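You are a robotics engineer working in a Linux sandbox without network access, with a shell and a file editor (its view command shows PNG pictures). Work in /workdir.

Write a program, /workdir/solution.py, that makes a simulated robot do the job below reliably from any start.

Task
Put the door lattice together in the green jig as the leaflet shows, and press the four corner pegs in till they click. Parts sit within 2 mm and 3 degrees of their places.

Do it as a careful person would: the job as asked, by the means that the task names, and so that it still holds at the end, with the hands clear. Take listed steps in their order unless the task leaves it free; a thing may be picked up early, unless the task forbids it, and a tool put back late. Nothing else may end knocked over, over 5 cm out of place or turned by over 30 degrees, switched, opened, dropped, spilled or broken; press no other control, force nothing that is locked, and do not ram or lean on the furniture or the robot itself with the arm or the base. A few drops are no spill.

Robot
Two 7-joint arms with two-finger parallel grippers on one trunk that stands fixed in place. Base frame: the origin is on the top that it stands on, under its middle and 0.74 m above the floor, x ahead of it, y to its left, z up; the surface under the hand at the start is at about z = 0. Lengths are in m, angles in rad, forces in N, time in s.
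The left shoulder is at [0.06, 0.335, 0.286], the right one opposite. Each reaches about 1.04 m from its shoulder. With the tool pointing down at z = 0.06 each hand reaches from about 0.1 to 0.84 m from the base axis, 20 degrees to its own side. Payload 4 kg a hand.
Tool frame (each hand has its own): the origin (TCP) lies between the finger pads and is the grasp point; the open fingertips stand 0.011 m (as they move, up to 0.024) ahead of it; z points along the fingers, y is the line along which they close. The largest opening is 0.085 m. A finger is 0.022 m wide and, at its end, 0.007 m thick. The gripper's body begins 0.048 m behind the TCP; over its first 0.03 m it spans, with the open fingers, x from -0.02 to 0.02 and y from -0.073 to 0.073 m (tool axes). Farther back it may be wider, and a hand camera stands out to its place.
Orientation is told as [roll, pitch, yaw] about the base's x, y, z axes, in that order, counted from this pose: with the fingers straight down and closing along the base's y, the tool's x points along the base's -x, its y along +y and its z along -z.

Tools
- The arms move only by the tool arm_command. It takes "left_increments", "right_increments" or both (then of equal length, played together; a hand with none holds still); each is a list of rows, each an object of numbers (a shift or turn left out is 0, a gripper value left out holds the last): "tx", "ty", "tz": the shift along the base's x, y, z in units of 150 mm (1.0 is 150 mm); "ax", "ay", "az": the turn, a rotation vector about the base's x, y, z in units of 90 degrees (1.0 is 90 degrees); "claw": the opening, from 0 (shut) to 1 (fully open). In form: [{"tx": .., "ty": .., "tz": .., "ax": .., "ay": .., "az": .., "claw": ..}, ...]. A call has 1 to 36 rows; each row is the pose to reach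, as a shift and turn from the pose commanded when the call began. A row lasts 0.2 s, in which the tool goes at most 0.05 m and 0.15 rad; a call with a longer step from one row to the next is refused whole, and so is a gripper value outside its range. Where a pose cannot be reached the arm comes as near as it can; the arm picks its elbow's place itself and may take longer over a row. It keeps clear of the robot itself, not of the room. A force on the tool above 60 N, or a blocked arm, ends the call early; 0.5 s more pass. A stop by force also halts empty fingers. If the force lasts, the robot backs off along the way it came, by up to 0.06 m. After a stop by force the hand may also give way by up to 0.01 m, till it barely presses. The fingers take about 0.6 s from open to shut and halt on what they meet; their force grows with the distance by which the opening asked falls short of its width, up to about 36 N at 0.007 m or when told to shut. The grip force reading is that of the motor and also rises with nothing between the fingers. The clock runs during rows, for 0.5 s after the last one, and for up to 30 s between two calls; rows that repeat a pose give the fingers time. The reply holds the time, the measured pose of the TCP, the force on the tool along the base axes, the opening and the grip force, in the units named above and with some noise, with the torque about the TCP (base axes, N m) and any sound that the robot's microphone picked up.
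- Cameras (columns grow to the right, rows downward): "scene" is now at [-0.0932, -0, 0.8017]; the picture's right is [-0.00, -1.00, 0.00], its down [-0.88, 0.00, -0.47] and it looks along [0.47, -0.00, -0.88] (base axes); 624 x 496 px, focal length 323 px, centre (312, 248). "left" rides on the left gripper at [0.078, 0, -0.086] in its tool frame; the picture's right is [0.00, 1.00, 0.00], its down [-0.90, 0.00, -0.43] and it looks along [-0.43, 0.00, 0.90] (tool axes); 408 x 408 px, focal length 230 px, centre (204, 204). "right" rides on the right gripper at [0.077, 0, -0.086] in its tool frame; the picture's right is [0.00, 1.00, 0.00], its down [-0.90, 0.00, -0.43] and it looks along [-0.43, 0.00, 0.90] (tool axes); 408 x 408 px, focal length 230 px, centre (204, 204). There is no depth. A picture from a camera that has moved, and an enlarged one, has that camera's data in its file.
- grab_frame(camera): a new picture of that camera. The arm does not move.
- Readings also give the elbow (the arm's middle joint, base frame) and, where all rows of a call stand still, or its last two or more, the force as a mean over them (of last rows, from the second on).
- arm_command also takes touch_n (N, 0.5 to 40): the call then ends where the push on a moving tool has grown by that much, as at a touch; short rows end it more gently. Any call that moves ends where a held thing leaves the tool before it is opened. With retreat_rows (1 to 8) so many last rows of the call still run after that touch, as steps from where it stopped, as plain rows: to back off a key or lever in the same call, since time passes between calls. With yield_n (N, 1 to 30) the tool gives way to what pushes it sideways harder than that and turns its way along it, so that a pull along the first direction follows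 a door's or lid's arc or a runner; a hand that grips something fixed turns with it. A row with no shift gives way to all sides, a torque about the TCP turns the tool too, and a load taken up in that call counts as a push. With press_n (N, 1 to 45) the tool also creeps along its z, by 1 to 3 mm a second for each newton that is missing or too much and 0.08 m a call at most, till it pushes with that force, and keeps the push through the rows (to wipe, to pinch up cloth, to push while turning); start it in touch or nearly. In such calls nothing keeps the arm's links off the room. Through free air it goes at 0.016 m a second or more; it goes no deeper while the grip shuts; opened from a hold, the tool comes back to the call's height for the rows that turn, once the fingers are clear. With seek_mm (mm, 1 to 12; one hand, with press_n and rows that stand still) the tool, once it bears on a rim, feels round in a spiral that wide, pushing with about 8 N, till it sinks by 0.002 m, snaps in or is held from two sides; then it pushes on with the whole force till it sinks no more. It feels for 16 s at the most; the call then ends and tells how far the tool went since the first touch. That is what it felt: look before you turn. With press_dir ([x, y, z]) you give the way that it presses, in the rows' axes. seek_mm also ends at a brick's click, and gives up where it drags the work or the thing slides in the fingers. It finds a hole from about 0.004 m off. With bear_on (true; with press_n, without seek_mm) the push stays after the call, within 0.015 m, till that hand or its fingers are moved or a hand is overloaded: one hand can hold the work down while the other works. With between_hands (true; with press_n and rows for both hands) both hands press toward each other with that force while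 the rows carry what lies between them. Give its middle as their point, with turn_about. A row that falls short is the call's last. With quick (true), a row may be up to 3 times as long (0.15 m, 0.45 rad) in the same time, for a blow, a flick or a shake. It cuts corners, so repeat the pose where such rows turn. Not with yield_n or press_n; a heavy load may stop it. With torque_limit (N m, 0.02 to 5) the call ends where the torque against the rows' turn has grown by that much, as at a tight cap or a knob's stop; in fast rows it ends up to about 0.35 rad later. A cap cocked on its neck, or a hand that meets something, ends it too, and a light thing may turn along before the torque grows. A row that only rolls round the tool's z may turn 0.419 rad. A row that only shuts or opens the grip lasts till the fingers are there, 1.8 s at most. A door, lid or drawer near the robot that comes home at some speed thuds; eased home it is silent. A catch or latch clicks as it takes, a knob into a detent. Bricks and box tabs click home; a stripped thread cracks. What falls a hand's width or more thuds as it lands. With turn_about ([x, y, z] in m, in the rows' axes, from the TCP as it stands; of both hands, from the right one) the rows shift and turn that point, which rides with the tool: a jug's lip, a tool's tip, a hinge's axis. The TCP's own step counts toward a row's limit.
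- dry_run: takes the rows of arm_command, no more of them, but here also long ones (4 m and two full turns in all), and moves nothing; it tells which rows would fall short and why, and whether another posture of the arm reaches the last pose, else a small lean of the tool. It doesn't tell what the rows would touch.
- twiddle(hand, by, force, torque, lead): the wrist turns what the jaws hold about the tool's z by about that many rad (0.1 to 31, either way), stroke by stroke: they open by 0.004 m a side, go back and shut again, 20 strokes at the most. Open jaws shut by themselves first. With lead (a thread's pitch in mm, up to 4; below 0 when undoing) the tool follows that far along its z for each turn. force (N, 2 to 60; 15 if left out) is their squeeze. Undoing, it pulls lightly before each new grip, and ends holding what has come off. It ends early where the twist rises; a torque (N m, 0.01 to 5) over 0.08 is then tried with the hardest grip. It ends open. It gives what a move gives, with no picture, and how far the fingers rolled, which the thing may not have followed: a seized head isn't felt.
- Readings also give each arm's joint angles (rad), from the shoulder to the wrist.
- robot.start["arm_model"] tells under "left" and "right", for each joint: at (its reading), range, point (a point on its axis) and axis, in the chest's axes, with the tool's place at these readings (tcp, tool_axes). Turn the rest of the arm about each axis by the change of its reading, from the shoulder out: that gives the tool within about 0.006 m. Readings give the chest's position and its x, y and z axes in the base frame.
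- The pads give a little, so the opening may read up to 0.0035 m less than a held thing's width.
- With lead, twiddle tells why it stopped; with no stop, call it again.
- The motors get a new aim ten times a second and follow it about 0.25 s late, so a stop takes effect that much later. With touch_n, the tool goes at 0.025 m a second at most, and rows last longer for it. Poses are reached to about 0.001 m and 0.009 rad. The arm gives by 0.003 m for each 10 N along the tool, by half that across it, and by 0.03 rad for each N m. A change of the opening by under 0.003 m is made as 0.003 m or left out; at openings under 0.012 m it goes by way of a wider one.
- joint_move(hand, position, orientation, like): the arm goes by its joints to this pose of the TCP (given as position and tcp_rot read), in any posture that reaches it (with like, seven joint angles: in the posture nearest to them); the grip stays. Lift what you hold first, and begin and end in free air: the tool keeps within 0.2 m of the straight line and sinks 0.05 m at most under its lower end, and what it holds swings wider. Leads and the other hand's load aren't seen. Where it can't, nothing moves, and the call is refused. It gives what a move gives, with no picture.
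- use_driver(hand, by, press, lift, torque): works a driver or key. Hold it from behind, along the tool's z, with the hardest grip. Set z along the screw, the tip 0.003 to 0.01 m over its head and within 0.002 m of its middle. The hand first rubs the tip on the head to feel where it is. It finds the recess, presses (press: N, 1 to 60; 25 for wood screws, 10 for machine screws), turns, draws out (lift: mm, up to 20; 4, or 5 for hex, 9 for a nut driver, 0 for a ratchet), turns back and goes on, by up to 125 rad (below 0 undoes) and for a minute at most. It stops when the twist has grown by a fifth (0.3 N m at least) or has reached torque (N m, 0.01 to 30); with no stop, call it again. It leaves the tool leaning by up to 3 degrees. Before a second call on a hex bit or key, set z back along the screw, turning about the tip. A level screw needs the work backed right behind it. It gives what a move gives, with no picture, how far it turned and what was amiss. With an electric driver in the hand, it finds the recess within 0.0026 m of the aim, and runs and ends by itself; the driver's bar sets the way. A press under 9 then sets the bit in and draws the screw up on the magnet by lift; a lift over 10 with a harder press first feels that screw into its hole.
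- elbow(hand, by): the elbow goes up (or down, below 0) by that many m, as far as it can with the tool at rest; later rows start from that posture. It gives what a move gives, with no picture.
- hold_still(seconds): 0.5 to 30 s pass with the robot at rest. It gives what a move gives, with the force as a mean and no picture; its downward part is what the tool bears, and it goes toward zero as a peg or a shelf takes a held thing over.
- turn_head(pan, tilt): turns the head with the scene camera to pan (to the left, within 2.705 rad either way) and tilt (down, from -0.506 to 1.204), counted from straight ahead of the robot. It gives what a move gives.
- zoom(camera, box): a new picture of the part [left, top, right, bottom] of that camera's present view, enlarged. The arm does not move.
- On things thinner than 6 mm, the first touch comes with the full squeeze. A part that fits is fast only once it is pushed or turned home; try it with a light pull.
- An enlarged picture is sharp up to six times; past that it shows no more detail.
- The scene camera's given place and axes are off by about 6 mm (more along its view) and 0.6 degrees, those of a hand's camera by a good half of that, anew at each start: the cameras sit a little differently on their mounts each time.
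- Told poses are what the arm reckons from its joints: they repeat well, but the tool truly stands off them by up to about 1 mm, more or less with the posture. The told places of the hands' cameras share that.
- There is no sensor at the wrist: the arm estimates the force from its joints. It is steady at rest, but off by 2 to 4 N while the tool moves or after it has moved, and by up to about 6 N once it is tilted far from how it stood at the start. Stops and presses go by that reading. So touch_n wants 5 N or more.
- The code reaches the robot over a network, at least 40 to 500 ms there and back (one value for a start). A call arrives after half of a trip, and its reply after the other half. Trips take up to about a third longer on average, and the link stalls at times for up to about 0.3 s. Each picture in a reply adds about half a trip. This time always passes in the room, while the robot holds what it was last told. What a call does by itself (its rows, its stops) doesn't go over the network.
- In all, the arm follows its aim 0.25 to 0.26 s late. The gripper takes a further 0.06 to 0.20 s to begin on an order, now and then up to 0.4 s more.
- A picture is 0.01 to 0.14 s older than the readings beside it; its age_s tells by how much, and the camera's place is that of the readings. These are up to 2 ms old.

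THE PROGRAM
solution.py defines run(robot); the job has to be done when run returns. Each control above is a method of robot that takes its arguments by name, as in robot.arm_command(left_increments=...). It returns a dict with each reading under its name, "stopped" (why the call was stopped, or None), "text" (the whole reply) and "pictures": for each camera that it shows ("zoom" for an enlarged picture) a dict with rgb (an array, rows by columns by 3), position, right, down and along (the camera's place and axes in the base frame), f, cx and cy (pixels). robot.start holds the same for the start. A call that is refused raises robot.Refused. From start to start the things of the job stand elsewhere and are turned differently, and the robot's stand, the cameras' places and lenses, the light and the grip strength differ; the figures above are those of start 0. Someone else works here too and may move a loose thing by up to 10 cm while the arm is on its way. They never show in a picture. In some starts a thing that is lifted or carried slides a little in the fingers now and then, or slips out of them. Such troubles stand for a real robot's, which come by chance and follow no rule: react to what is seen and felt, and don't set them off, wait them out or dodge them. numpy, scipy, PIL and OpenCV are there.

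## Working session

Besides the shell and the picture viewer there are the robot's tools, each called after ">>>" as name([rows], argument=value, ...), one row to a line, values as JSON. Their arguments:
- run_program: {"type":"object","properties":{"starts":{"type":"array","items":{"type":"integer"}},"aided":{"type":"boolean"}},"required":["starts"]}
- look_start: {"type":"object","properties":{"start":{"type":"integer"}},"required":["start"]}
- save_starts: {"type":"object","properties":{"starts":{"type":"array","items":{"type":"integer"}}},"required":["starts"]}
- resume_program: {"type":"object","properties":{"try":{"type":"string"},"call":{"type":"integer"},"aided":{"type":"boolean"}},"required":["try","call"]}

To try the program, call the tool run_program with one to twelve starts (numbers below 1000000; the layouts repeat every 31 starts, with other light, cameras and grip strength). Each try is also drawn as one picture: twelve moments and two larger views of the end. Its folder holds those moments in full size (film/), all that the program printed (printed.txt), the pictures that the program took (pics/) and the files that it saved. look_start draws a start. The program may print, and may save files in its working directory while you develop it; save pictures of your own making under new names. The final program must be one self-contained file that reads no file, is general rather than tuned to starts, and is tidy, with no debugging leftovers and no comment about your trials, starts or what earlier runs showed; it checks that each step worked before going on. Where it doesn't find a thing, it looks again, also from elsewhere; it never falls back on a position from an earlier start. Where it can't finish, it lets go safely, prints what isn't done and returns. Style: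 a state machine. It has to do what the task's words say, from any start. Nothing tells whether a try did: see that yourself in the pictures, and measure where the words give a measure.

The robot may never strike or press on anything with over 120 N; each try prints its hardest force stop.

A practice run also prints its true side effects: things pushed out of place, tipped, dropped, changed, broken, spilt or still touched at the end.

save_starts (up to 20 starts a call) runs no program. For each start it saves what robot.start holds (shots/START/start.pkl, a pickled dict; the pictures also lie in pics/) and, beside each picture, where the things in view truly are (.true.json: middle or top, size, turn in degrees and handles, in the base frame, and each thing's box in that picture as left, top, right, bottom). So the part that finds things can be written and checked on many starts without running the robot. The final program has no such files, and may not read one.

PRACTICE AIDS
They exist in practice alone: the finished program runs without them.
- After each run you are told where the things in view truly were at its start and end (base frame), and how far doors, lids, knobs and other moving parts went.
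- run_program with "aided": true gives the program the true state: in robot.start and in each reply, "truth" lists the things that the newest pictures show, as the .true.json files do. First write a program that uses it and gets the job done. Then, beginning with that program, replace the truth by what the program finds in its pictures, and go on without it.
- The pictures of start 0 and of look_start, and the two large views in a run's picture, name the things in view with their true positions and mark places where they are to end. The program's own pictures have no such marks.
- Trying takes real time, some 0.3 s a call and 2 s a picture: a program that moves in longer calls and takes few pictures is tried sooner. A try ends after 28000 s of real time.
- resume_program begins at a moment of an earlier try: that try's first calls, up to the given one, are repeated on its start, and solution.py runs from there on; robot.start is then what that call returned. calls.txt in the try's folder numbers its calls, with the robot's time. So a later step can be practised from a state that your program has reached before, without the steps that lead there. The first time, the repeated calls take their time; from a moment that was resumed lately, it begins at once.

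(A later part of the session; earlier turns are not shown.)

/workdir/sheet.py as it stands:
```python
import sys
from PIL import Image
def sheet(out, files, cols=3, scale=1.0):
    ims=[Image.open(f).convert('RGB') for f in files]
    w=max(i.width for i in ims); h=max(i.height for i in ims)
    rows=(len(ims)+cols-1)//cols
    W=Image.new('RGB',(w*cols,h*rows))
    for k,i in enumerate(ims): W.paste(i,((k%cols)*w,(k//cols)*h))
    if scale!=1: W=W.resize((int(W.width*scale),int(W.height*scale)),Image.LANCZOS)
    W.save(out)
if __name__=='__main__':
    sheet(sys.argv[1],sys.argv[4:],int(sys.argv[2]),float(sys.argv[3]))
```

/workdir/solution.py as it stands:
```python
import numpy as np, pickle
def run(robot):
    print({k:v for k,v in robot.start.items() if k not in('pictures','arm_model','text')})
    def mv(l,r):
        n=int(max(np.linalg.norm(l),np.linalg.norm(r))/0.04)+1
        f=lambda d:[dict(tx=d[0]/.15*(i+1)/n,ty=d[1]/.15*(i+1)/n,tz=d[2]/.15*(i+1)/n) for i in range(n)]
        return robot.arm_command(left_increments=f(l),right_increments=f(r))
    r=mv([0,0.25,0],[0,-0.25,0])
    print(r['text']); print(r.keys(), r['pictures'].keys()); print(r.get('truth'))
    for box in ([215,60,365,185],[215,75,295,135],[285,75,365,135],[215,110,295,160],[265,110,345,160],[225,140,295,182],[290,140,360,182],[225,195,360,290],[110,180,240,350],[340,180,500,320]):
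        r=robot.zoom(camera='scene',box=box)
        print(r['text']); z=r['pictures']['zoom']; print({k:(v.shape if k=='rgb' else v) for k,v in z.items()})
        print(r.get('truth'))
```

View /workdir/pics/a.png

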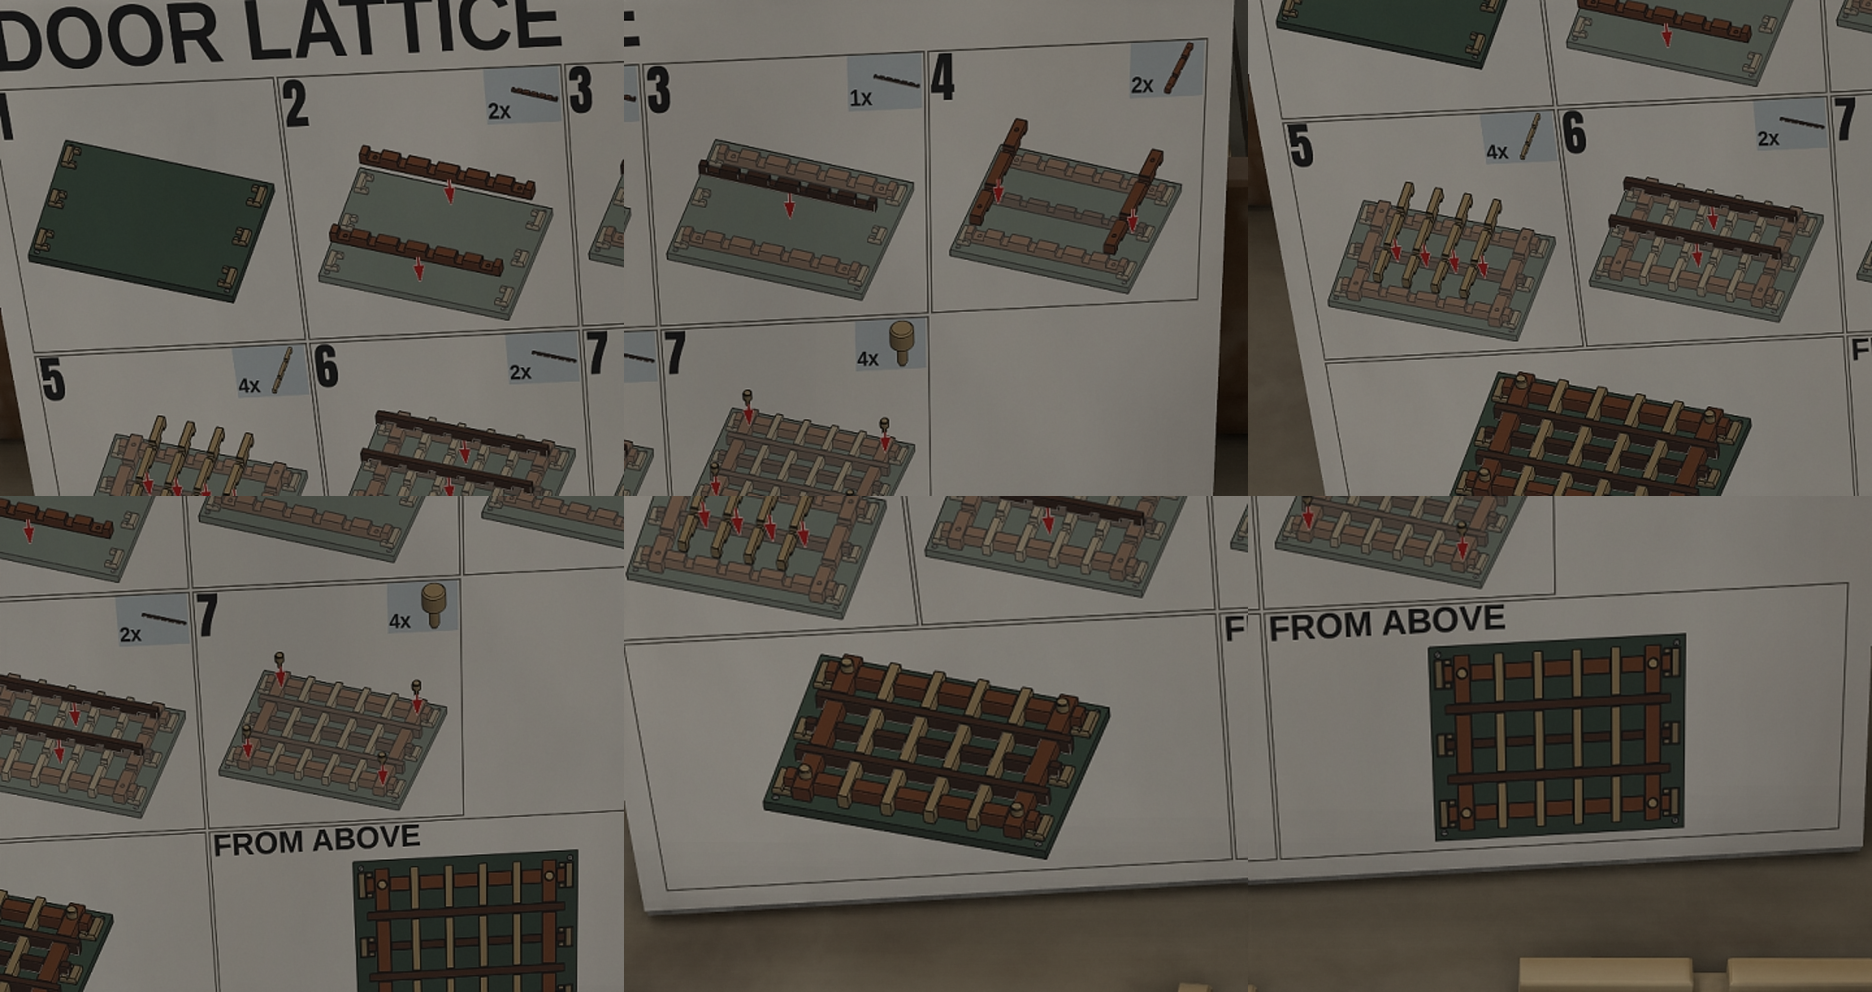

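View /workdir/pics/b.png

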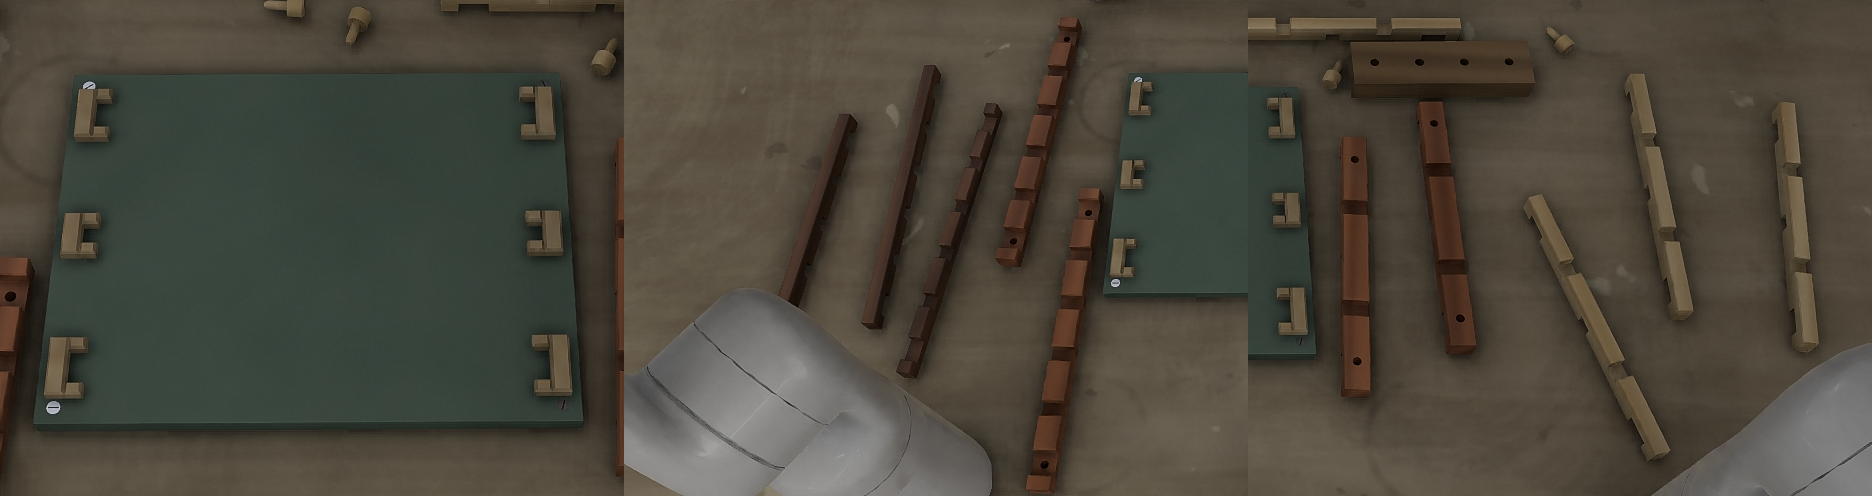

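```bash
cd /workdir && cat > dev.py <<'EOF'
import numpy as np, json, cv2
from PIL import Image
def load(path):
    base=path[:-4] if path.endswith('.png') else path
    p=json.load(open(base+'.json'))
    for k in ('position','right','down','along'): p[k]=np.array(p[k])
    p['rgb']=np.array(Image.open(base+'.png').convert('RGB'))
    return p
def ray(p,u,v):
    return p['along']+p['right']*(u-p['cx'])/p['f']+p['down']*(v-p['cy'])/p['f']
def onz(p,u,v,z=0):
    d=ray(p,u,v); return p['position']+d*(z-p['position'][2])/d[2]
def proj(p,X):
    d=np.asarray(X)-p['position']; z=d@p['along']
    return np.stack([p['cx']+p['f']*(d@p['right'])/z,p['cy']+p['f']*(d@p['down'])/z],-1)
EOF
python3 -c "
from dev import *
np.set_printoptions(precision=4,suppress=True)
p=load('runs/003_start0/pics/009_zoom.png')
for uv in [(74,74),(560,72),(584,421),(34,424)]: print(onz(p,*uv,0.008))
for uv in [(290,8),(357,22),(604,60)]: print('peg',onz(p,*uv,0.006))
p=load('runs/003_start0/pics/010_zoom.png')
for a,b in [((445,20),(385,255)),((467,190),(416,487)),((369,105),(282,368)),((306,68),(246,322))]:
    A=onz(p,*a,0.014);B=onz(p,*b,0.014);print(A,B,(A+B)/2,np.linalg.norm(A-B))
p=load('runs/003_start0/pics/011_zoom.png')
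for a,b in [((106,138),(108,390)),((182,102),(214,345)),((387,74),(435,310)),((283,198),(411,452)),((103,60),(285,60))]:
    A=onz(p,*a,0.014);B=onz(p,*b,0.014);print(A,B,(A+B)/2,np.linalg.norm(A-B))
p=load('runs/003_start0/pics/002_zoom.png')
print(onz(p,64,474),onz(p,587,447))
"

```

```text
[0.471  0.2117 0.008 ]
[ 0.4724 -0.1025  0.008 ]
[ 0.2298 -0.1041  0.008 ]
[0.2282 0.2098 0.008 ]
peg [0.5257 0.0741 0.006 ]
peg [0.5141 0.0294 0.006 ]
peg [ 0.4833 -0.1319  0.006 ]
[0.5338 0.2795 0.014 ] [0.2636 0.299  0.014 ] [0.3987 0.2892 0.014 ] 0.2709280116985039
[0.3312 0.232  0.014 ] [0.0568 0.2405 0.014 ] [0.194  0.2362 0.014 ] 0.2745229967806073
[0.4275 0.3413 0.014 ] [0.1568 0.3706 0.014 ] [0.2921 0.356  0.014 ] 0.2722554309130145
[0.4725 0.4131 0.014 ] [0.1988 0.4114 0.014 ] [0.3356 0.4122 0.014 ] 0.2736955325949022
[ 0.4169 -0.1446  0.014 ] [ 0.1992 -0.1302  0.014 ] [ 0.3081 -0.1374  0.014 ] 0.21817164922493362
[ 0.4524 -0.2103  0.014 ] [ 0.2345 -0.2115  0.014 ] [ 0.3435 -0.2109  0.014 ] 0.21788044675748092
[ 0.4808 -0.386   0.014 ] [ 0.2629 -0.3815  0.014 ] [ 0.3718 -0.3838  0.014 ] 0.21795369246453053
[ 0.3603 -0.281   0.014 ] [ 0.1526 -0.3417  0.014 ] [ 0.2565 -0.3113  0.014 ] 0.2164223119104741
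[ 0.4955 -0.1477  0.014 ] [ 0.4954 -0.3022  0.014 ] [ 0.4954 -0.225   0.014 ] 0.15447247157908775
[0.5743 0.2665 0.    ] [ 0.6018 -0.1518  0.    ]
```

```bash
cd /workdir && cat > base_x.py <<'EOF'
import numpy as np
from scipy.spatial.transform import Rotation as Rot
R0=np.diag([-1.,1,-1])
def RZ(a): return Rot.from_rotvec([0,0,a]).as_matrix()
def ori(yaw,pitch=0,roll=0): return Rot.from_euler('xyz',[roll,pitch,yaw]).as_matrix()@R0
class X:
    def __init__(s,robot): s.r=robot; s.last=robot.start
    def pose(s,h): return np.array(s.last[h+'_position']), Rot.from_euler('xyz',s.last[h+'_tcp_rot']).as_matrix()@R0
    def go(s,h,p=None,R=None,claw=None,step=0.04,hold=1,**kw):
        p0,Ra=s.pose(h)
        p=p0 if p is None else np.array(p,float); R=Ra if R is None else R
        rv=Rot.from_matrix(R@Ra.T).as_rotvec(); d=p-p0
        n=int(max(np.linalg.norm(d)/step,np.linalg.norm(rv)/0.14))+1
        rows=[]
        for i in list(range(1,n+1))+[n]*hold:
            a=d*i/n/.15; b=rv*i/n/(np.pi/2)
            row=dict(tx=a[0],ty=a[1],tz=a[2],ax=b[0],ay=b[1],az=b[2])
            if claw is not None: row['claw']=claw
            rows.append({k:float(v) for k,v in row.items()})
        s.last=s.r.arm_command(**{h+'_increments':rows},**kw)
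        L=s.last
        print(h,'to',np.round(p,4),'at',L[h+'_position'],L[h+'_tcp_rot'],'F',L[h+'_contact_force'],'gap',L[h+'_finger_gap'],L[h+'_grasp_force'],'q',L[h+'_joint angles'],L['stopped'],'t',L['t'])
        return L
    def pic(s,h,box=None):
        r=s.r.grab_frame(camera=h) if box is None else s.r.zoom(camera=h,box=[float(b) for b in box])
        return list(r['pictures'].values())[0]
    def zoom_at(s,h,X,half):
        p,R=s.pose(h)
        c=p+R@np.array([0.078,0,-0.086]); d=R.T@(np.array(X)-c)
        al=d@[-0.431,0,0.902]; u=204+230*d[1]/al; v=204+230*(d@[-0.902,0,-0.431])/al
        u=np.clip(u,half,408-half); v=np.clip(v,half,408-half)
        return s.pic(h,[u-half,v-half,u+half,v+half])
EOF
cat base_x.py > solution.py; cat >> solution.py <<'EOF'
def run(robot):
    x=X(robot)
    x.go('right',[0.35,-0.35,0.25])
    x.go('left',[0.38,0.054,0.15],ori(0)); x.pic('left')
    x.go('left',[0.35,0.054,0.15],ori(np.pi/2)); x.pic('left')
    r=robot.grab_frame(camera='left'); print(r['text'],r.keys())
    x.go('left',[0.26,0.195,0.05],ori(np.pi/2)); x.pic('left'); x.zoom_at('left',[0.262,0.195,0.012],50)
    x.go('left',[0.262,0.272,0.05],ori(np.pi/2)); x.pic('left'); x.zoom_at('left',[0.262,0.195,0.012],50)
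    x.go('left',[0.35,0.272,0.05],ori(np.pi/2)); x.pic('left'); x.zoom_at('left',[0.35,0.195,0.012],50)
    # side views
    x.go('left',[0.40,0.25,0.05],ori(np.pi/2)); x.pic('left'); x.zoom_at('left',[0.40,0.289,0.01],70); x.zoom_at('left',[0.48,0.289,0.01],70)
    x.go('left',[0.29,0.30,0.05],ori(np.pi/2)); x.pic('left'); x.zoom_at('left',[0.29,0.356,0.01],70);x.zoom_at('left',[0.38,0.356,0.01],70)
    x.go('left',[0.42,0.289,0.12],ori(0)); x.pic('left')
    x.go('left',[0.35,0.35,0.25],ori(0))
    x.go('right',[0.31,-0.10,0.05],ori(-np.pi/2)); x.pic('right'); x.zoom_at('right',[0.31,-0.137,0.01],70); x.zoom_at('right',[0.39,-0.14,0.01],70)
    x.go('right',[0.37,-0.33,0.05],ori(-np.pi/2)); x.pic('right'); x.zoom_at('right',[0.37,-0.384,0.01],70); x.zoom_at('right',[0.45,-0.384,0.01],70)
    x.go('right',[0.42,-0.21,0.12],ori(0)); x.pic('right')
    x.go('right',[0.52,0.0,0.06],ori(-np.pi/2)); x.pic('right'); x.zoom_at('right',[0.5257,0.0741,0.006],34); x.zoom_at('right',[0.514,0.029,0.006],34)
    x.go('right',[0.49,-0.2,0.06],ori(-np.pi/2)); x.pic('right'); x.zoom_at('right',[0.4833,-0.132,0.006],34); x.zoom_at('right',[0.495,-0.2,0.006],70)
    x.go('right',[0.35,-0.2,0.16],ori(-np.pi/2),claw=0,hold=4); x.pic('right')
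    x.go('right',claw=0.3,hold=4); x.pic('right')
    robot.grab_frame(camera='scene')
EOF
```

```text
(no output)
```

>>> run_program(starts=[0], aided=true)

```text
start 0: the program ran to its end; ended at 50 s after 49 calls; force stops 0; side effects: none; picture: runs/004_start0/film.png
truly, at the start (base frame, m): 
truly, at the end (base frame, m): 
 'taken', 'truth', 'pictures'])
left to [0.26  0.195 0.05 ] at [0.2593, 0.1953, 0.0499] [-0.004, 0.002, 1.572] F [1.9, -1.1, -0.7] gap 0.0853 0.1 q [0.529, 0.438, -0.079, 2.505, 0.175, 0.199, 0.798] None t 10.3
left to [0.262 0.272 0.05 ] at [0.263, 0.2423, 0.0504] [0.004, -0.001, 1.574] F [1.2, -1.8, -0.6] gap 0.0853 0.0 q [-0.452, 1.1, -1.499, 2.531, 1.337, 1.15, -0.443] None t 16.0
left to [0.35  0.272 0.05 ] at [0.3503, 0.2725, 0.0497] [0.002, -0.001, 1.572] F [0.5, -0.5, 0.2] gap 0.0853 0.0 q [-0.648, 1.166, -1.473, 2.306, 1.321, 1.236, -0.026] None t 17.9
left to [0.4  0.25 0.05] at [0.4003, 0.2496, 0.0497] [0.0, -0.003, 1.571] F [0.7, -0.3, -0.7] gap 0.0853 0.0 q [-0.574, 1.197, -1.449, 2.136, 1.309, 1.278, 0.07] None t 19.6
left to [0.29 0.3  0.05] at [0.2896, 0.3004, 0.0503] [-0.001, -0.001, 1.573] F [0.6, 0.0, 0.3] gap 0.0853 0.1 q [-0.73, 1.127, -1.513, 2.506, 1.34, 1.189, -0.148] None t 22.0
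left to [0.42  0.289 0.12 ] at [0.4196, 0.2884, 0.1206] [-0.001, 0.005, -0.005] F [0.9, -0.7, 0.2] gap 0.0853 0.1 q [-0.691, 1.299, -1.78, 2.028, 1.229, 1.63, 1.772] None t 25.9
left to [0.35 0.35 0.25] at [0.3501, 0.3504, 0.2497] [-0.002, 0.0, -0.002] F [0.3, -0.3, -0.2] gap 0.0853 0.2 q [-0.983, 1.061, -2.087, 2.004, 0.883, 1.758, 1.92] None t 27.9
right to [ 0.31 -0.1   0.05] at [0.3101, -0.0995, 0.0502] [0.003, -0.004, -1.576] F [0.7, 0.6, 1.4] gap 0.0853 0.1 q [0.742, 0.534, -0.003, 2.197, 0.017, 0.408, 0.803] None t 31.2
right to [ 0.37 -0.33  0.05] at [0.3697, -0.3312, 0.0495] [-0.002, 0.005, -1.569] F [0.8, -0.2, 1.4] gap 0.0853 0.1 q [-0.113, 0.51, -0.133, 2.286, 0.169, 0.356, 1.412] None t 34.1
right to [ 0.42 -0.21  0.12] at [0.4197, -0.2089, 0.1195] [-0.004, -0.002, 0.004] F [-0.2, 1.7, 0.4] gap 0.0853 0.0 q [-0.134, 0.52, -0.635, 1.988, 0.443, 0.771, 2.382] None t 38.1
right to [0.52 0.   0.06] at [0.5198, 0.0, 0.0609] [0.005, 0.0, -1.574] F [2.1, 0.8, 0.3] gap 0.0853 0.0 q [0.557, 0.857, -0.12, 1.377, 0.12, 0.911, 0.857] None t 41.6
right to [ 0.49 -0.2   0.06] at [0.4904, -0.2007, 0.0597] [0.0, 0.0, -1.573] F [2.5, 1.2, 0.3] gap 0.0853 0.0 q [0.194, 0.668, -0.141, 1.822, 0.141, 0.661, 1.152] None t 44.3
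right to [ 0.35 -0.2   0.16] at [0.3497, -0.2, 0.1596] [0.0, 0.0, -1.571] F [0.8, 0.1, 0.6] gap 0.0 29.2 q [0.236, 0.248, -0.22, 2.129, 0.079, 0.771, 1.066] None t 47.5
right to [ 0.3497 -0.2     0.1596] at [0.35, -0.2, 0.1603] [0.0, 0.0, -1.571] F [0.8, -0.2, 0.4] gap 0.0259 0.1 q [0.234, 0.246, -0.22, 2.128, 0.077, 0.775, 1.066] None t 49.6
```

```bash
cd /workdir && ls runs/004_start0/pics/*.png | tr '\n' ' '; head -40 runs/004_start0/printed.txt; f=(runs/004_start0/pics/0*.png); python3 sheet.py pics/a.png 4 1.2 ${f[@]:3:12};  python3 sheet.py pics/b.png 4 1.2 ${f[@]:15:12}; python3 sheet.py pics/c.png 4 1.0 ${f[@]:27:12}
```

```text
runs/004_start0/pics/000_left.png runs/004_start0/pics/000_right.png runs/004_start0/pics/000_scene.png runs/004_start0/pics/003_left.png runs/004_start0/pics/006_left.png runs/004_start0/pics/007_left.png runs/004_start0/pics/009_left.png runs/004_start0/pics/010_zoom.png runs/004_start0/pics/013_left.png runs/004_start0/pics/014_zoom.png runs/004_start0/pics/016_left.png runs/004_start0/pics/017_zoom.png runs/004_start0/pics/019_left.png runs/004_start0/pics/020_zoom.png runs/004_start0/pics/021_zoom.png runs/004_start0/pics/024_left.png runs/004_start0/pics/025_zoom.png runs/004_start0/pics/026_zoom.png runs/004_start0/pics/028_left.png runs/004_start0/pics/032_right.png runs/004_start0/pics/033_zoom.png runs/004_start0/pics/034_zoom.png runs/004_start0/pics/037_right.png runs/004_start0/pics/038_zoom.png runs/004_start0/pics/039_zoom.png runs/004_start0/pics/041_right.png runs/004_start0/pics/044_right.png runs/004_start0/pics/045_zoom.png runs/004_start0/pics/046_zoom.png runs/004_start0/pics/048_right.png runs/004_start0/pics/049_zoom.png runs/004_start0/pics/050_zoom.png runs/004_start0/pics/053_right.png runs/004_start0/pics/055_right.png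 runs/004_start0/pics/056_scene.png right to [ 0.35 -0.35  0.25] at [0.3501, -0.3502, 0.2499] [0.0, -0.002, 0.002] F [1.0, 0.0, -1.0] gap 0.0853 0.0 q [-1.166, 0.136, -1.19, 2.002, 0.143, 1.091, 3.056] None t 2.4
left to [0.38  0.054 0.15 ] at [0.3801, 0.0537, 0.1502] [0.002, 0.0, 0.0] F [-0.2, -0.3, 0.0] gap 0.0853 0.2 q [0.323, 0.522, -0.557, 1.81, 0.342, 0.906, 2.108] None t 4.5
left to [0.35  0.054 0.15 ] at [0.3503, 0.0541, 0.1504] [0.002, 0.0, 1.569] F [1.2, -0.9, -0.5] gap 0.0853 0.1 q [0.653, 0.419, -0.14, 1.894, 0.073, 0.834, 0.744] None t 8.0
taken dict_keys(['stopped', 'text', 'taken', 'truth', 'pictures'])
left to [0.26  0.195 0.05 ] at [0.2593, 0.1953, 0.0499] [-0.004, 0.002, 1.572] F [1.9, -1.1, -0.7] gap 0.0853 0.1 q [0.529, 0.438, -0.079, 2.505, 0.175, 0.199, 0.798] None t 10.3
left to [0.262 0.272 0.05 ] at [0.263, 0.2423, 0.0504] [0.004, -0.001, 1.574] F [1.2, -1.8, -0.6] gap 0.0853 0.0 q [-0.452, 1.1, -1.499, 2.531, 1.337, 1.15, -0.443] None t 16.0
left to [0.35  0.272 0.05 ] at [0.3503, 0.2725, 0.0497] [0.002, -0.001, 1.572] F [0.5, -0.5, 0.2] gap 0.0853 0.0 q [-0.648, 1.166, -1.473, 2.306, 1.321, 1.236, -0.026] None t 17.9
left to [0.4  0.25 0.05] at [0.4003, 0.2496, 0.0497] [0.0, -0.003, 1.571] F [0.7, -0.3, -0.7] gap 0.0853 0.0 q [-0.574, 1.197, -1.449, 2.136, 1.309, 1.278, 0.07] None t 19.6
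left to [0.29 0.3  0.05] at [0.2896, 0.3004, 0.0503] [-0.001, -0.001, 1.573] F [0.6, 0.0, 0.3] gap 0.0853 0.1 q [-0.73, 1.127, -1.513, 2.506, 1.34, 1.189, -0.148] None t 22.0
left to [0.42  0.289 0.12 ] at [0.4196, 0.2884, 0.1206] [-0.001, 0.005, -0.005] F [0.9, -0.7, 0.2] gap 0.0853 0.1 q [-0.691, 1.299, -1.78, 2.028, 1.229, 1.63, 1.772] None t 25.9
left to [0.35 0.35 0.25] at [0.3501, 0.3504, 0.2497] [-0.002, 0.0, -0.002] F [0.3, -0.3, -0.2] gap 0.0853 0.2 q [-0.983, 1.061, -2.087, 2.004, 0.883, 1.758, 1.92] None t 27.9
right to [ 0.31 -0.1   0.05] at [0.3101, -0.0995, 0.0502] [0.003, -0.004, -1.576] F [0.7, 0.6, 1.4] gap 0.0853 0.1 q [0.742, 0.534, -0.003, 2.197, 0.017, 0.408, 0.803] None t 31.2
right to [ 0.37 -0.33  0.05] at [0.3697, -0.3312, 0.0495] [-0.002, 0.005, -1.569] F [0.8, -0.2, 1.4] gap 0.0853 0.1 q [-0.113, 0.51, -0.133, 2.286, 0.169, 0.356, 1.412] None t 34.1
right to [ 0.42 -0.21  0.12] at [0.4197, -0.2089, 0.1195] [-0.004, -0.002, 0.004] F [-0.2, 1.7, 0.4] gap 0.0853 0.0 q [-0.134, 0.52, -0.635, 1.988, 0.443, 0.771, 2.382] None t 38.1
right to [0.52 0.   0.06] at [0.5198, 0.0, 0.0609] [0.005, 0.0, -1.574] F [2.1, 0.8, 0.3] gap 0.0853 0.0 q [0.557, 0.857, -0.12, 1.377, 0.12, 0.911, 0.857] None t 41.6
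right to [ 0.49 -0.2   0.06] at [0.4904, -0.2007, 0.0597] [0.0, 0.0, -1.573] F [2.5, 1.2, 0.3] gap 0.0853 0.0 q [0.194, 0.668, -0.141, 1.822, 0.141, 0.661, 1.152] None t 44.3
right to [ 0.35 -0.2   0.16] at [0.3497, -0.2, 0.1596] [0.0, 0.0, -1.571] F [0.8, 0.1, 0.6] gap 0.0 29.2 q [0.236, 0.248, -0.22, 2.129, 0.079, 0.771, 1.066] None t 47.5
right to [ 0.3497 -0.2     0.1596] at [0.35, -0.2, 0.1603] [0.0, 0.0, -1.571] F [0.8, -0.2, 0.4] gap 0.0259 0.1 q [0.234, 0.246, -0.22, 2.128, 0.077, 0.775, 1.066] None t 49.6
```

View /workdir/pics/a.png

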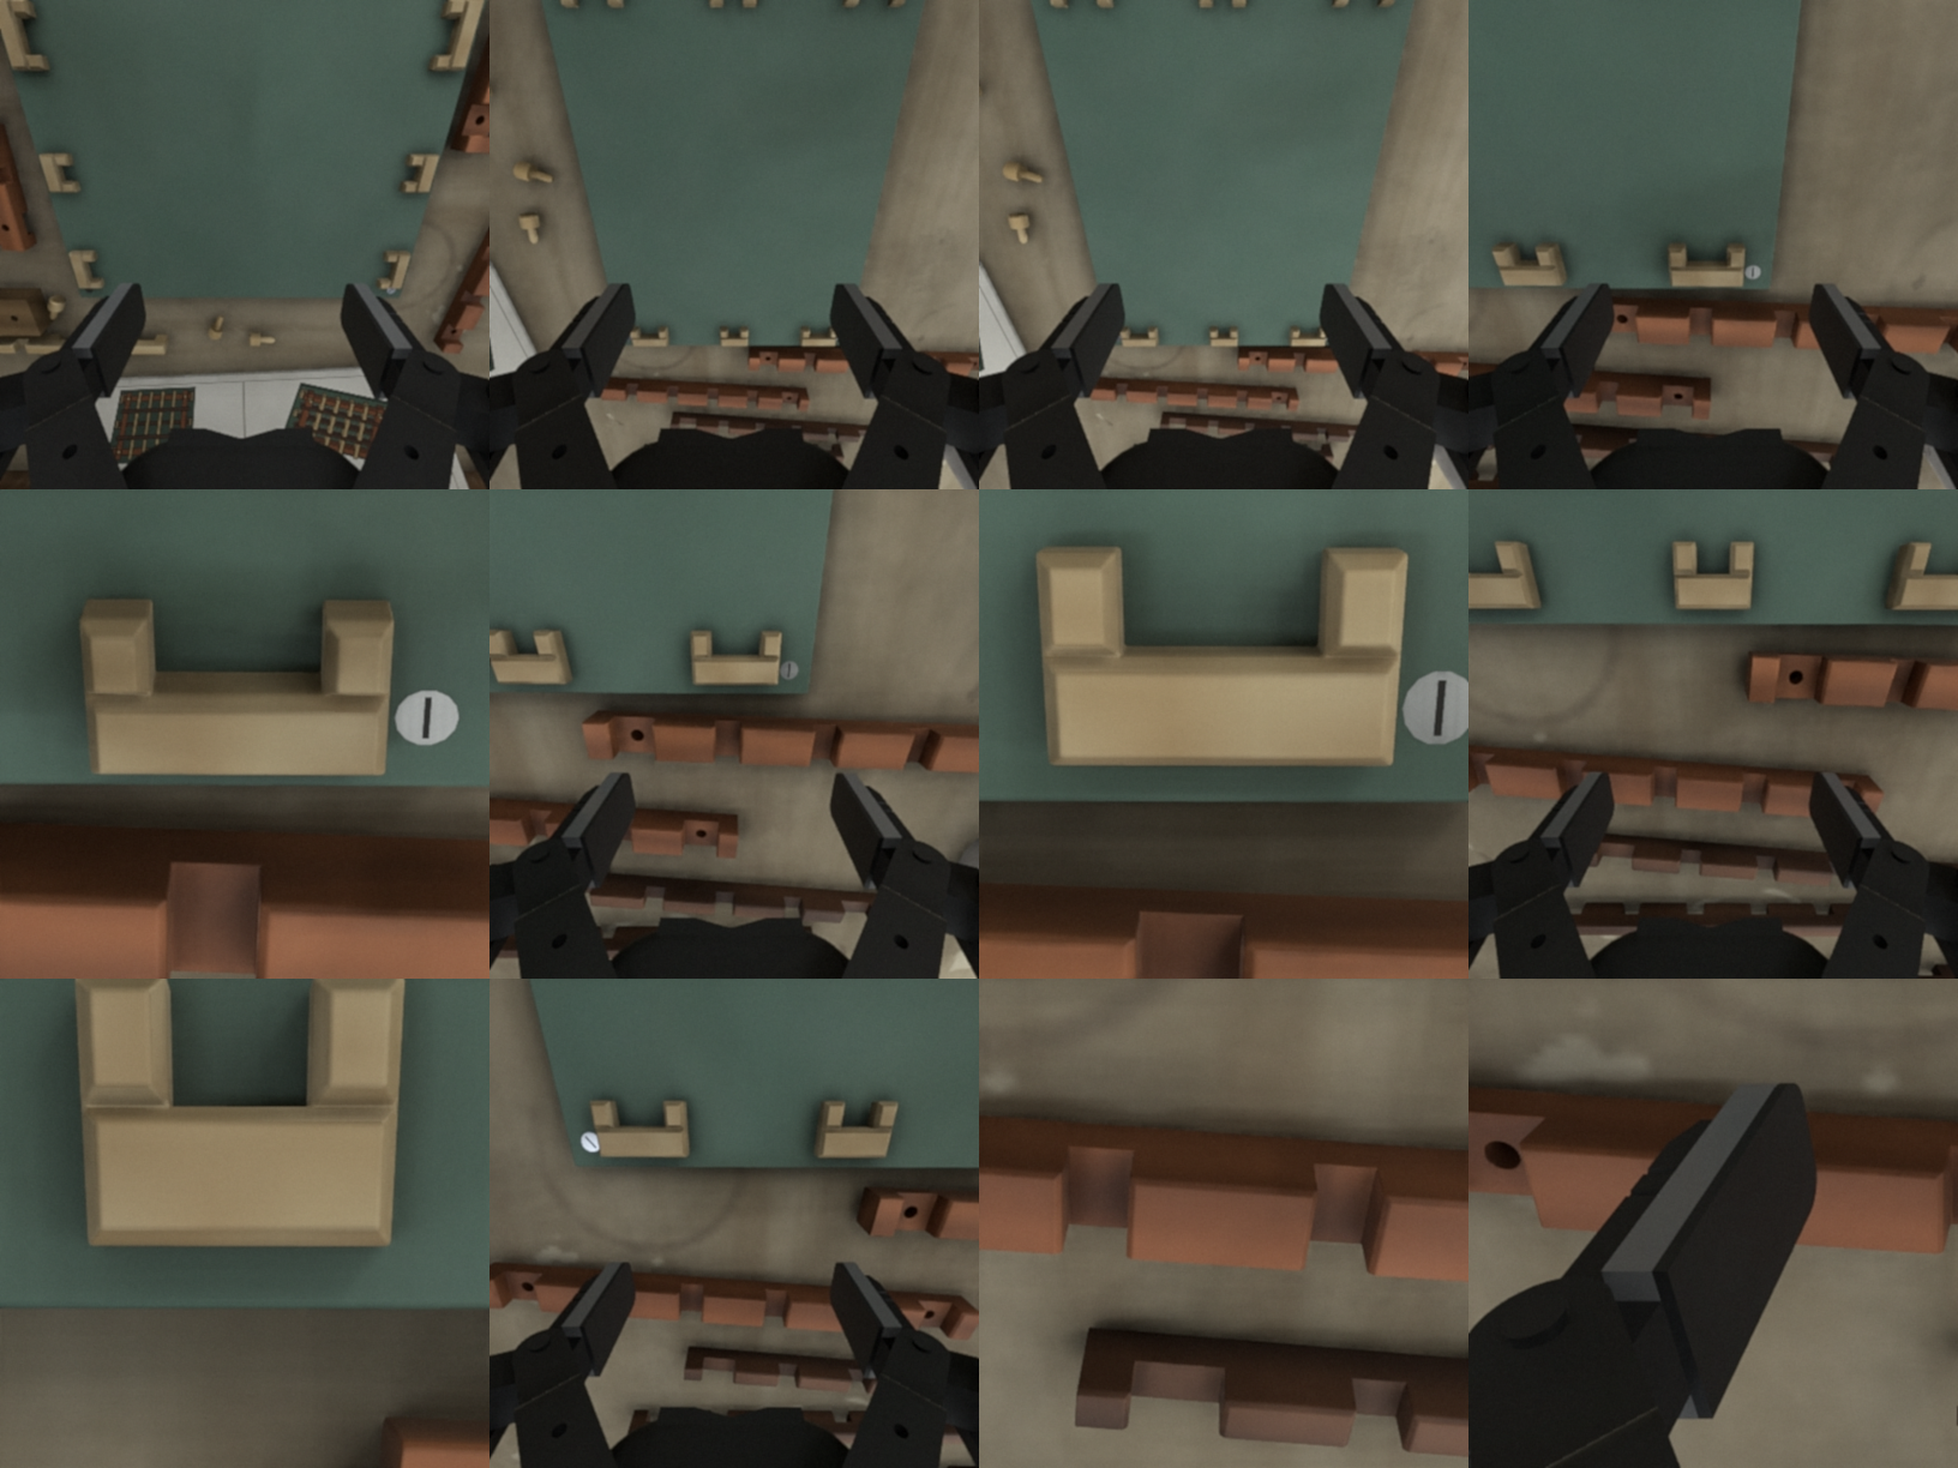

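View /workdir/pics/b.png

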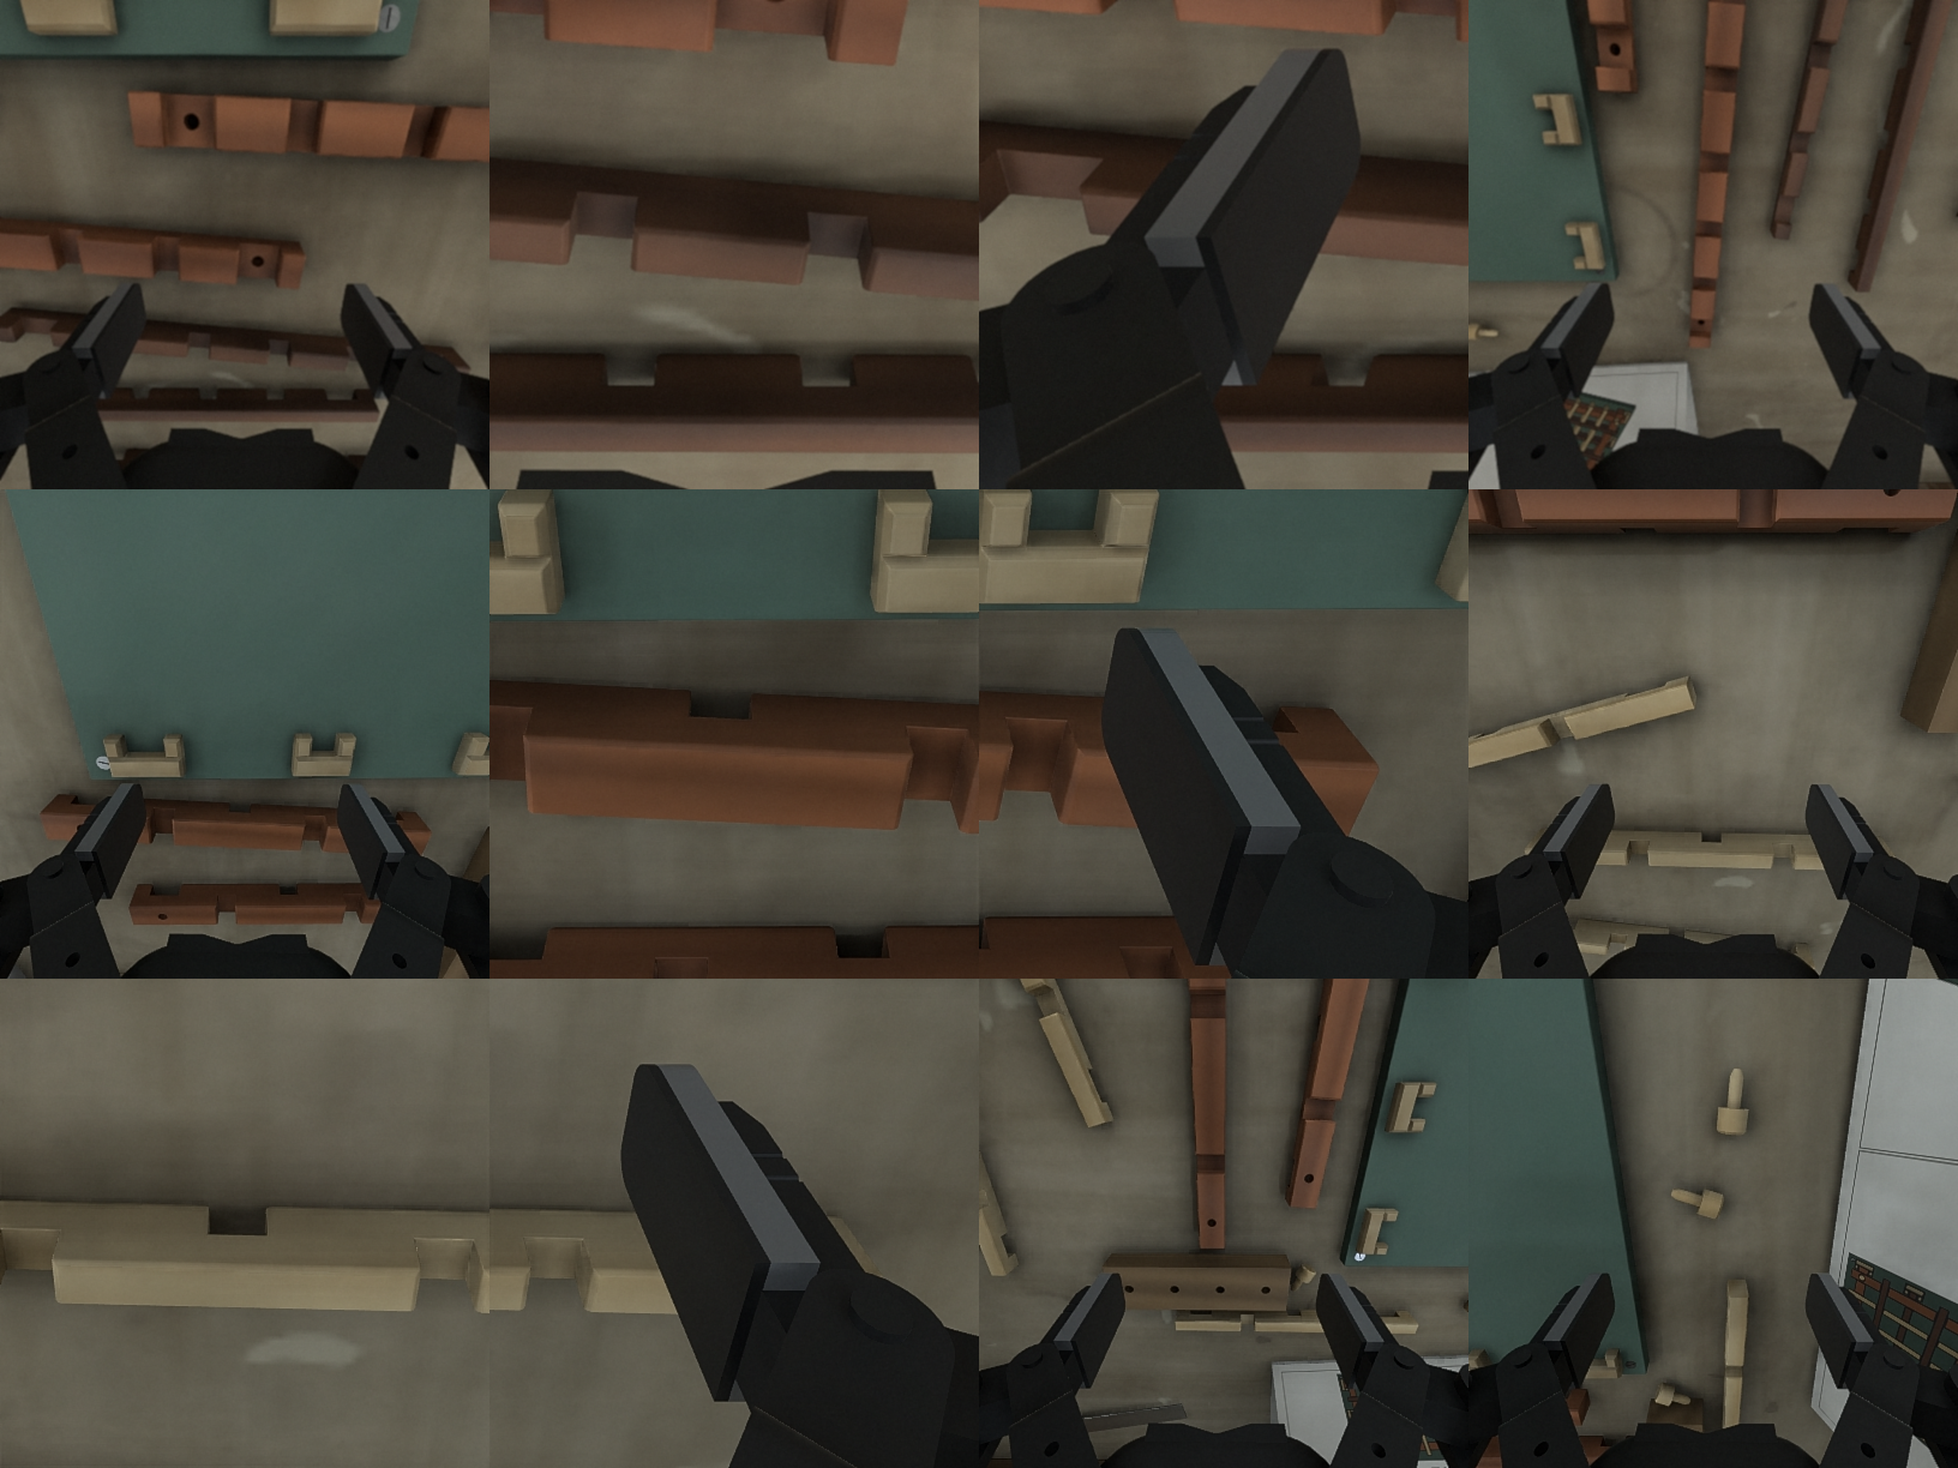

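View /workdir/pics/c.png

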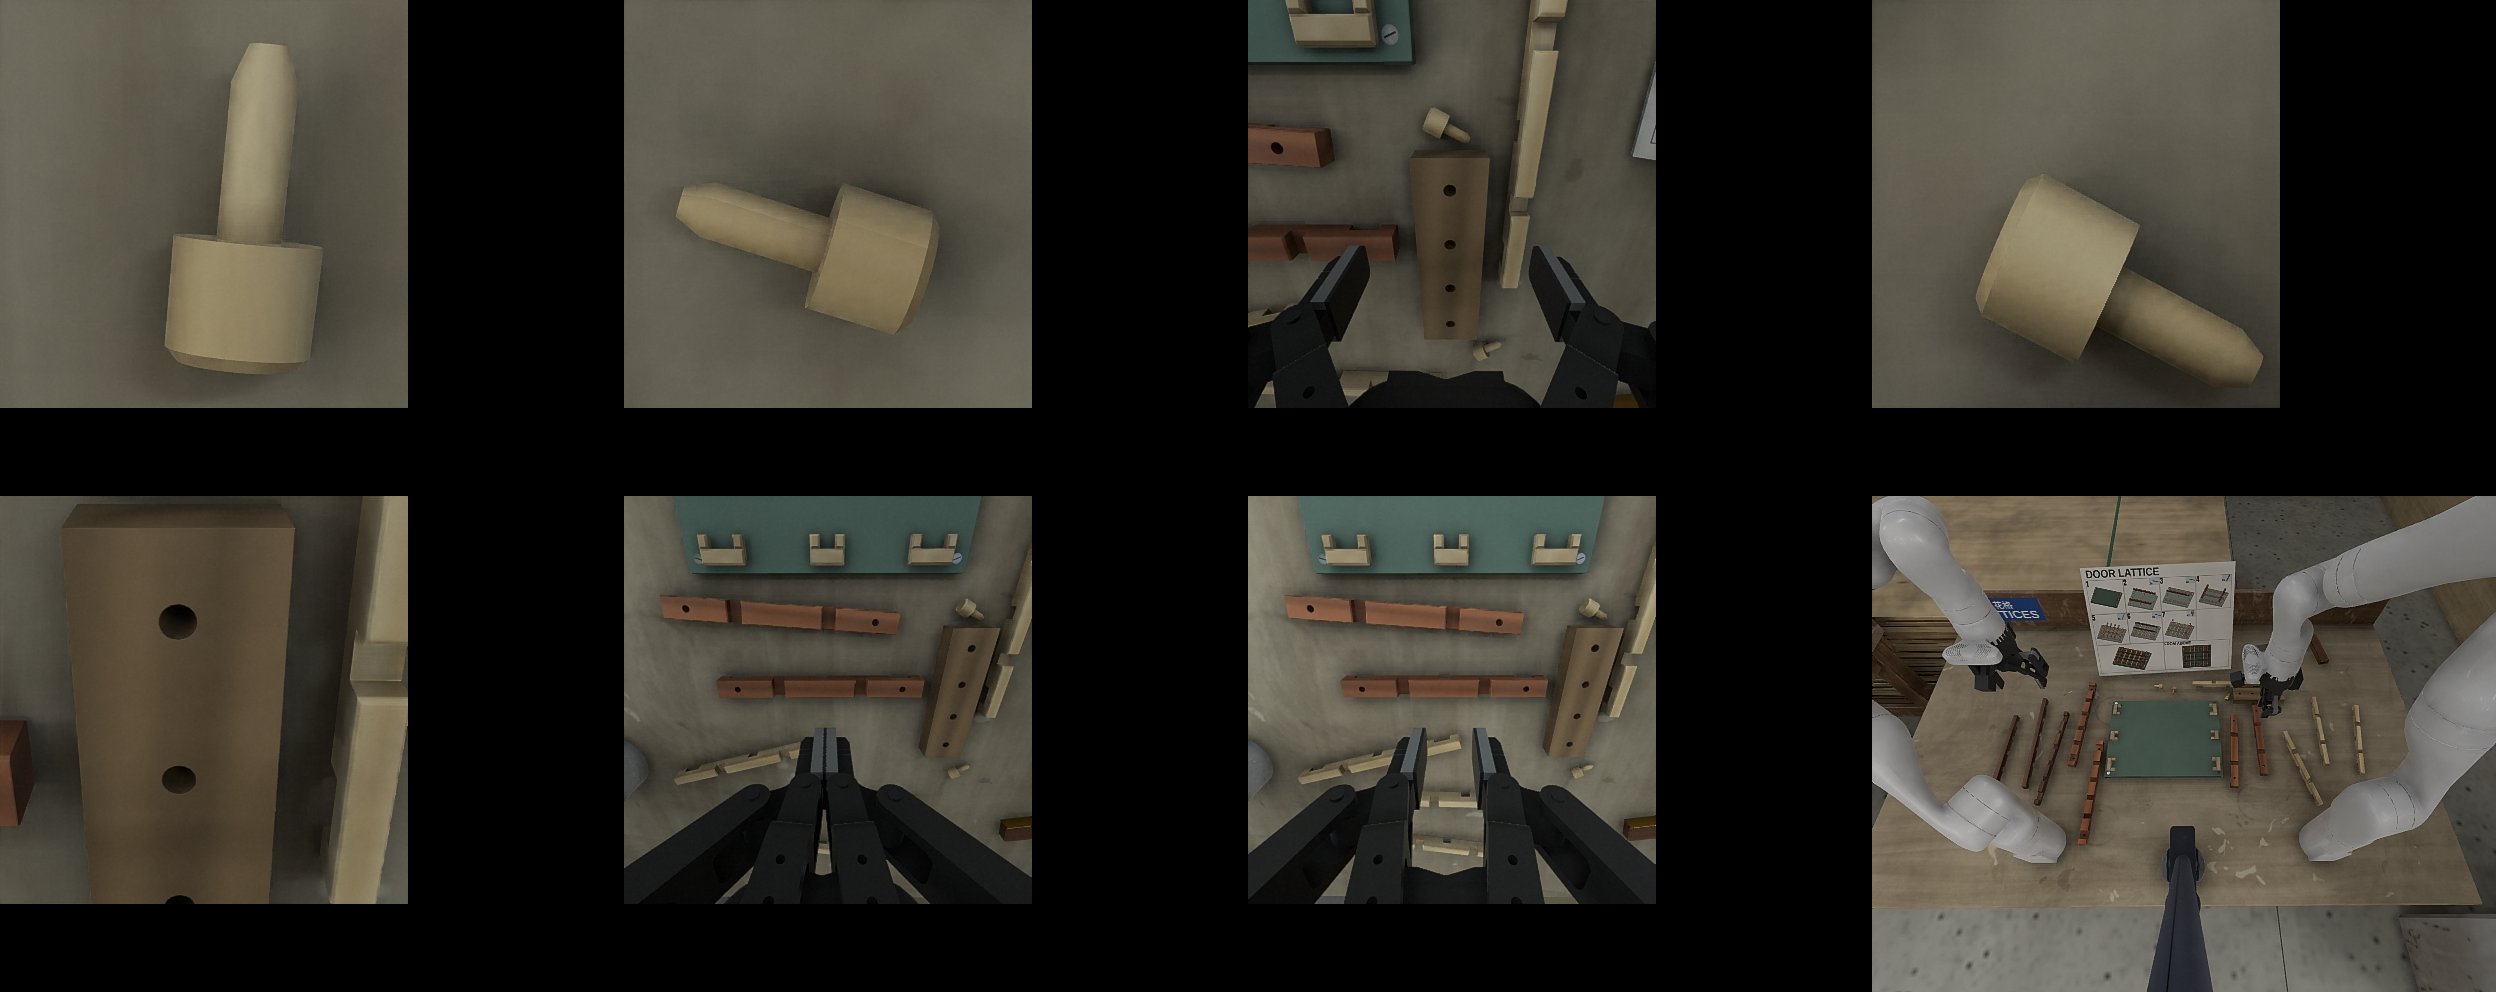

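```bash
cd /workdir && cat >> dev.py <<'EOF'
def show(out, paths, cols=2, scale=2, gain=1.6, grid=True):
    ims=[]
    for q in paths:
        im=(load(q)['rgb'] if isinstance(q,str) else q).astype(np.float32)
        im=255*np.clip(im*gain/255,0,1)**0.8
        im=cv2.resize(im,None,fx=scale,fy=scale,interpolation=cv2.INTER_CUBIC).clip(0,255).astype(np.uint8)
        if grid:
            for k in range(0,max(im.shape)//int(scale),50):
                cv2.line(im,(int(k*scale),0),(int(k*scale),8),(255,255,0),1); cv2.putText(im,str(k),(int(k*scale)+2,20),0,0.4,(255,255,0))
                cv2.line(im,(0,int(k*scale)),(8,int(k*scale)),(255,255,0),1); cv2.putText(im,str(k),(10,int(k*scale)+4),0,0.4,(255,255,0))
        ims.append(im)
    h=max(i.shape[0] for i in ims); w=max(i.shape[1] for i in ims)
    W=np.zeros((h*((len(ims)+cols-1)//cols),w*cols,3),np.uint8)
    for k,i in enumerate(ims): W[(k//cols)*h:(k//cols)*h+i.shape[0],(k%cols)*w:(k%cols)*w+i.shape[1]]=i
    Image.fromarray(W).save(out)
EOF
python3 -c "
from dev import *
d='runs/004_start0/pics/'
show('pics/a.png',[d+'020_zoom',d+'025_zoom',d+'033_zoom',d+'038_zoom'],2,2)
"
```

```text
(no output)
```

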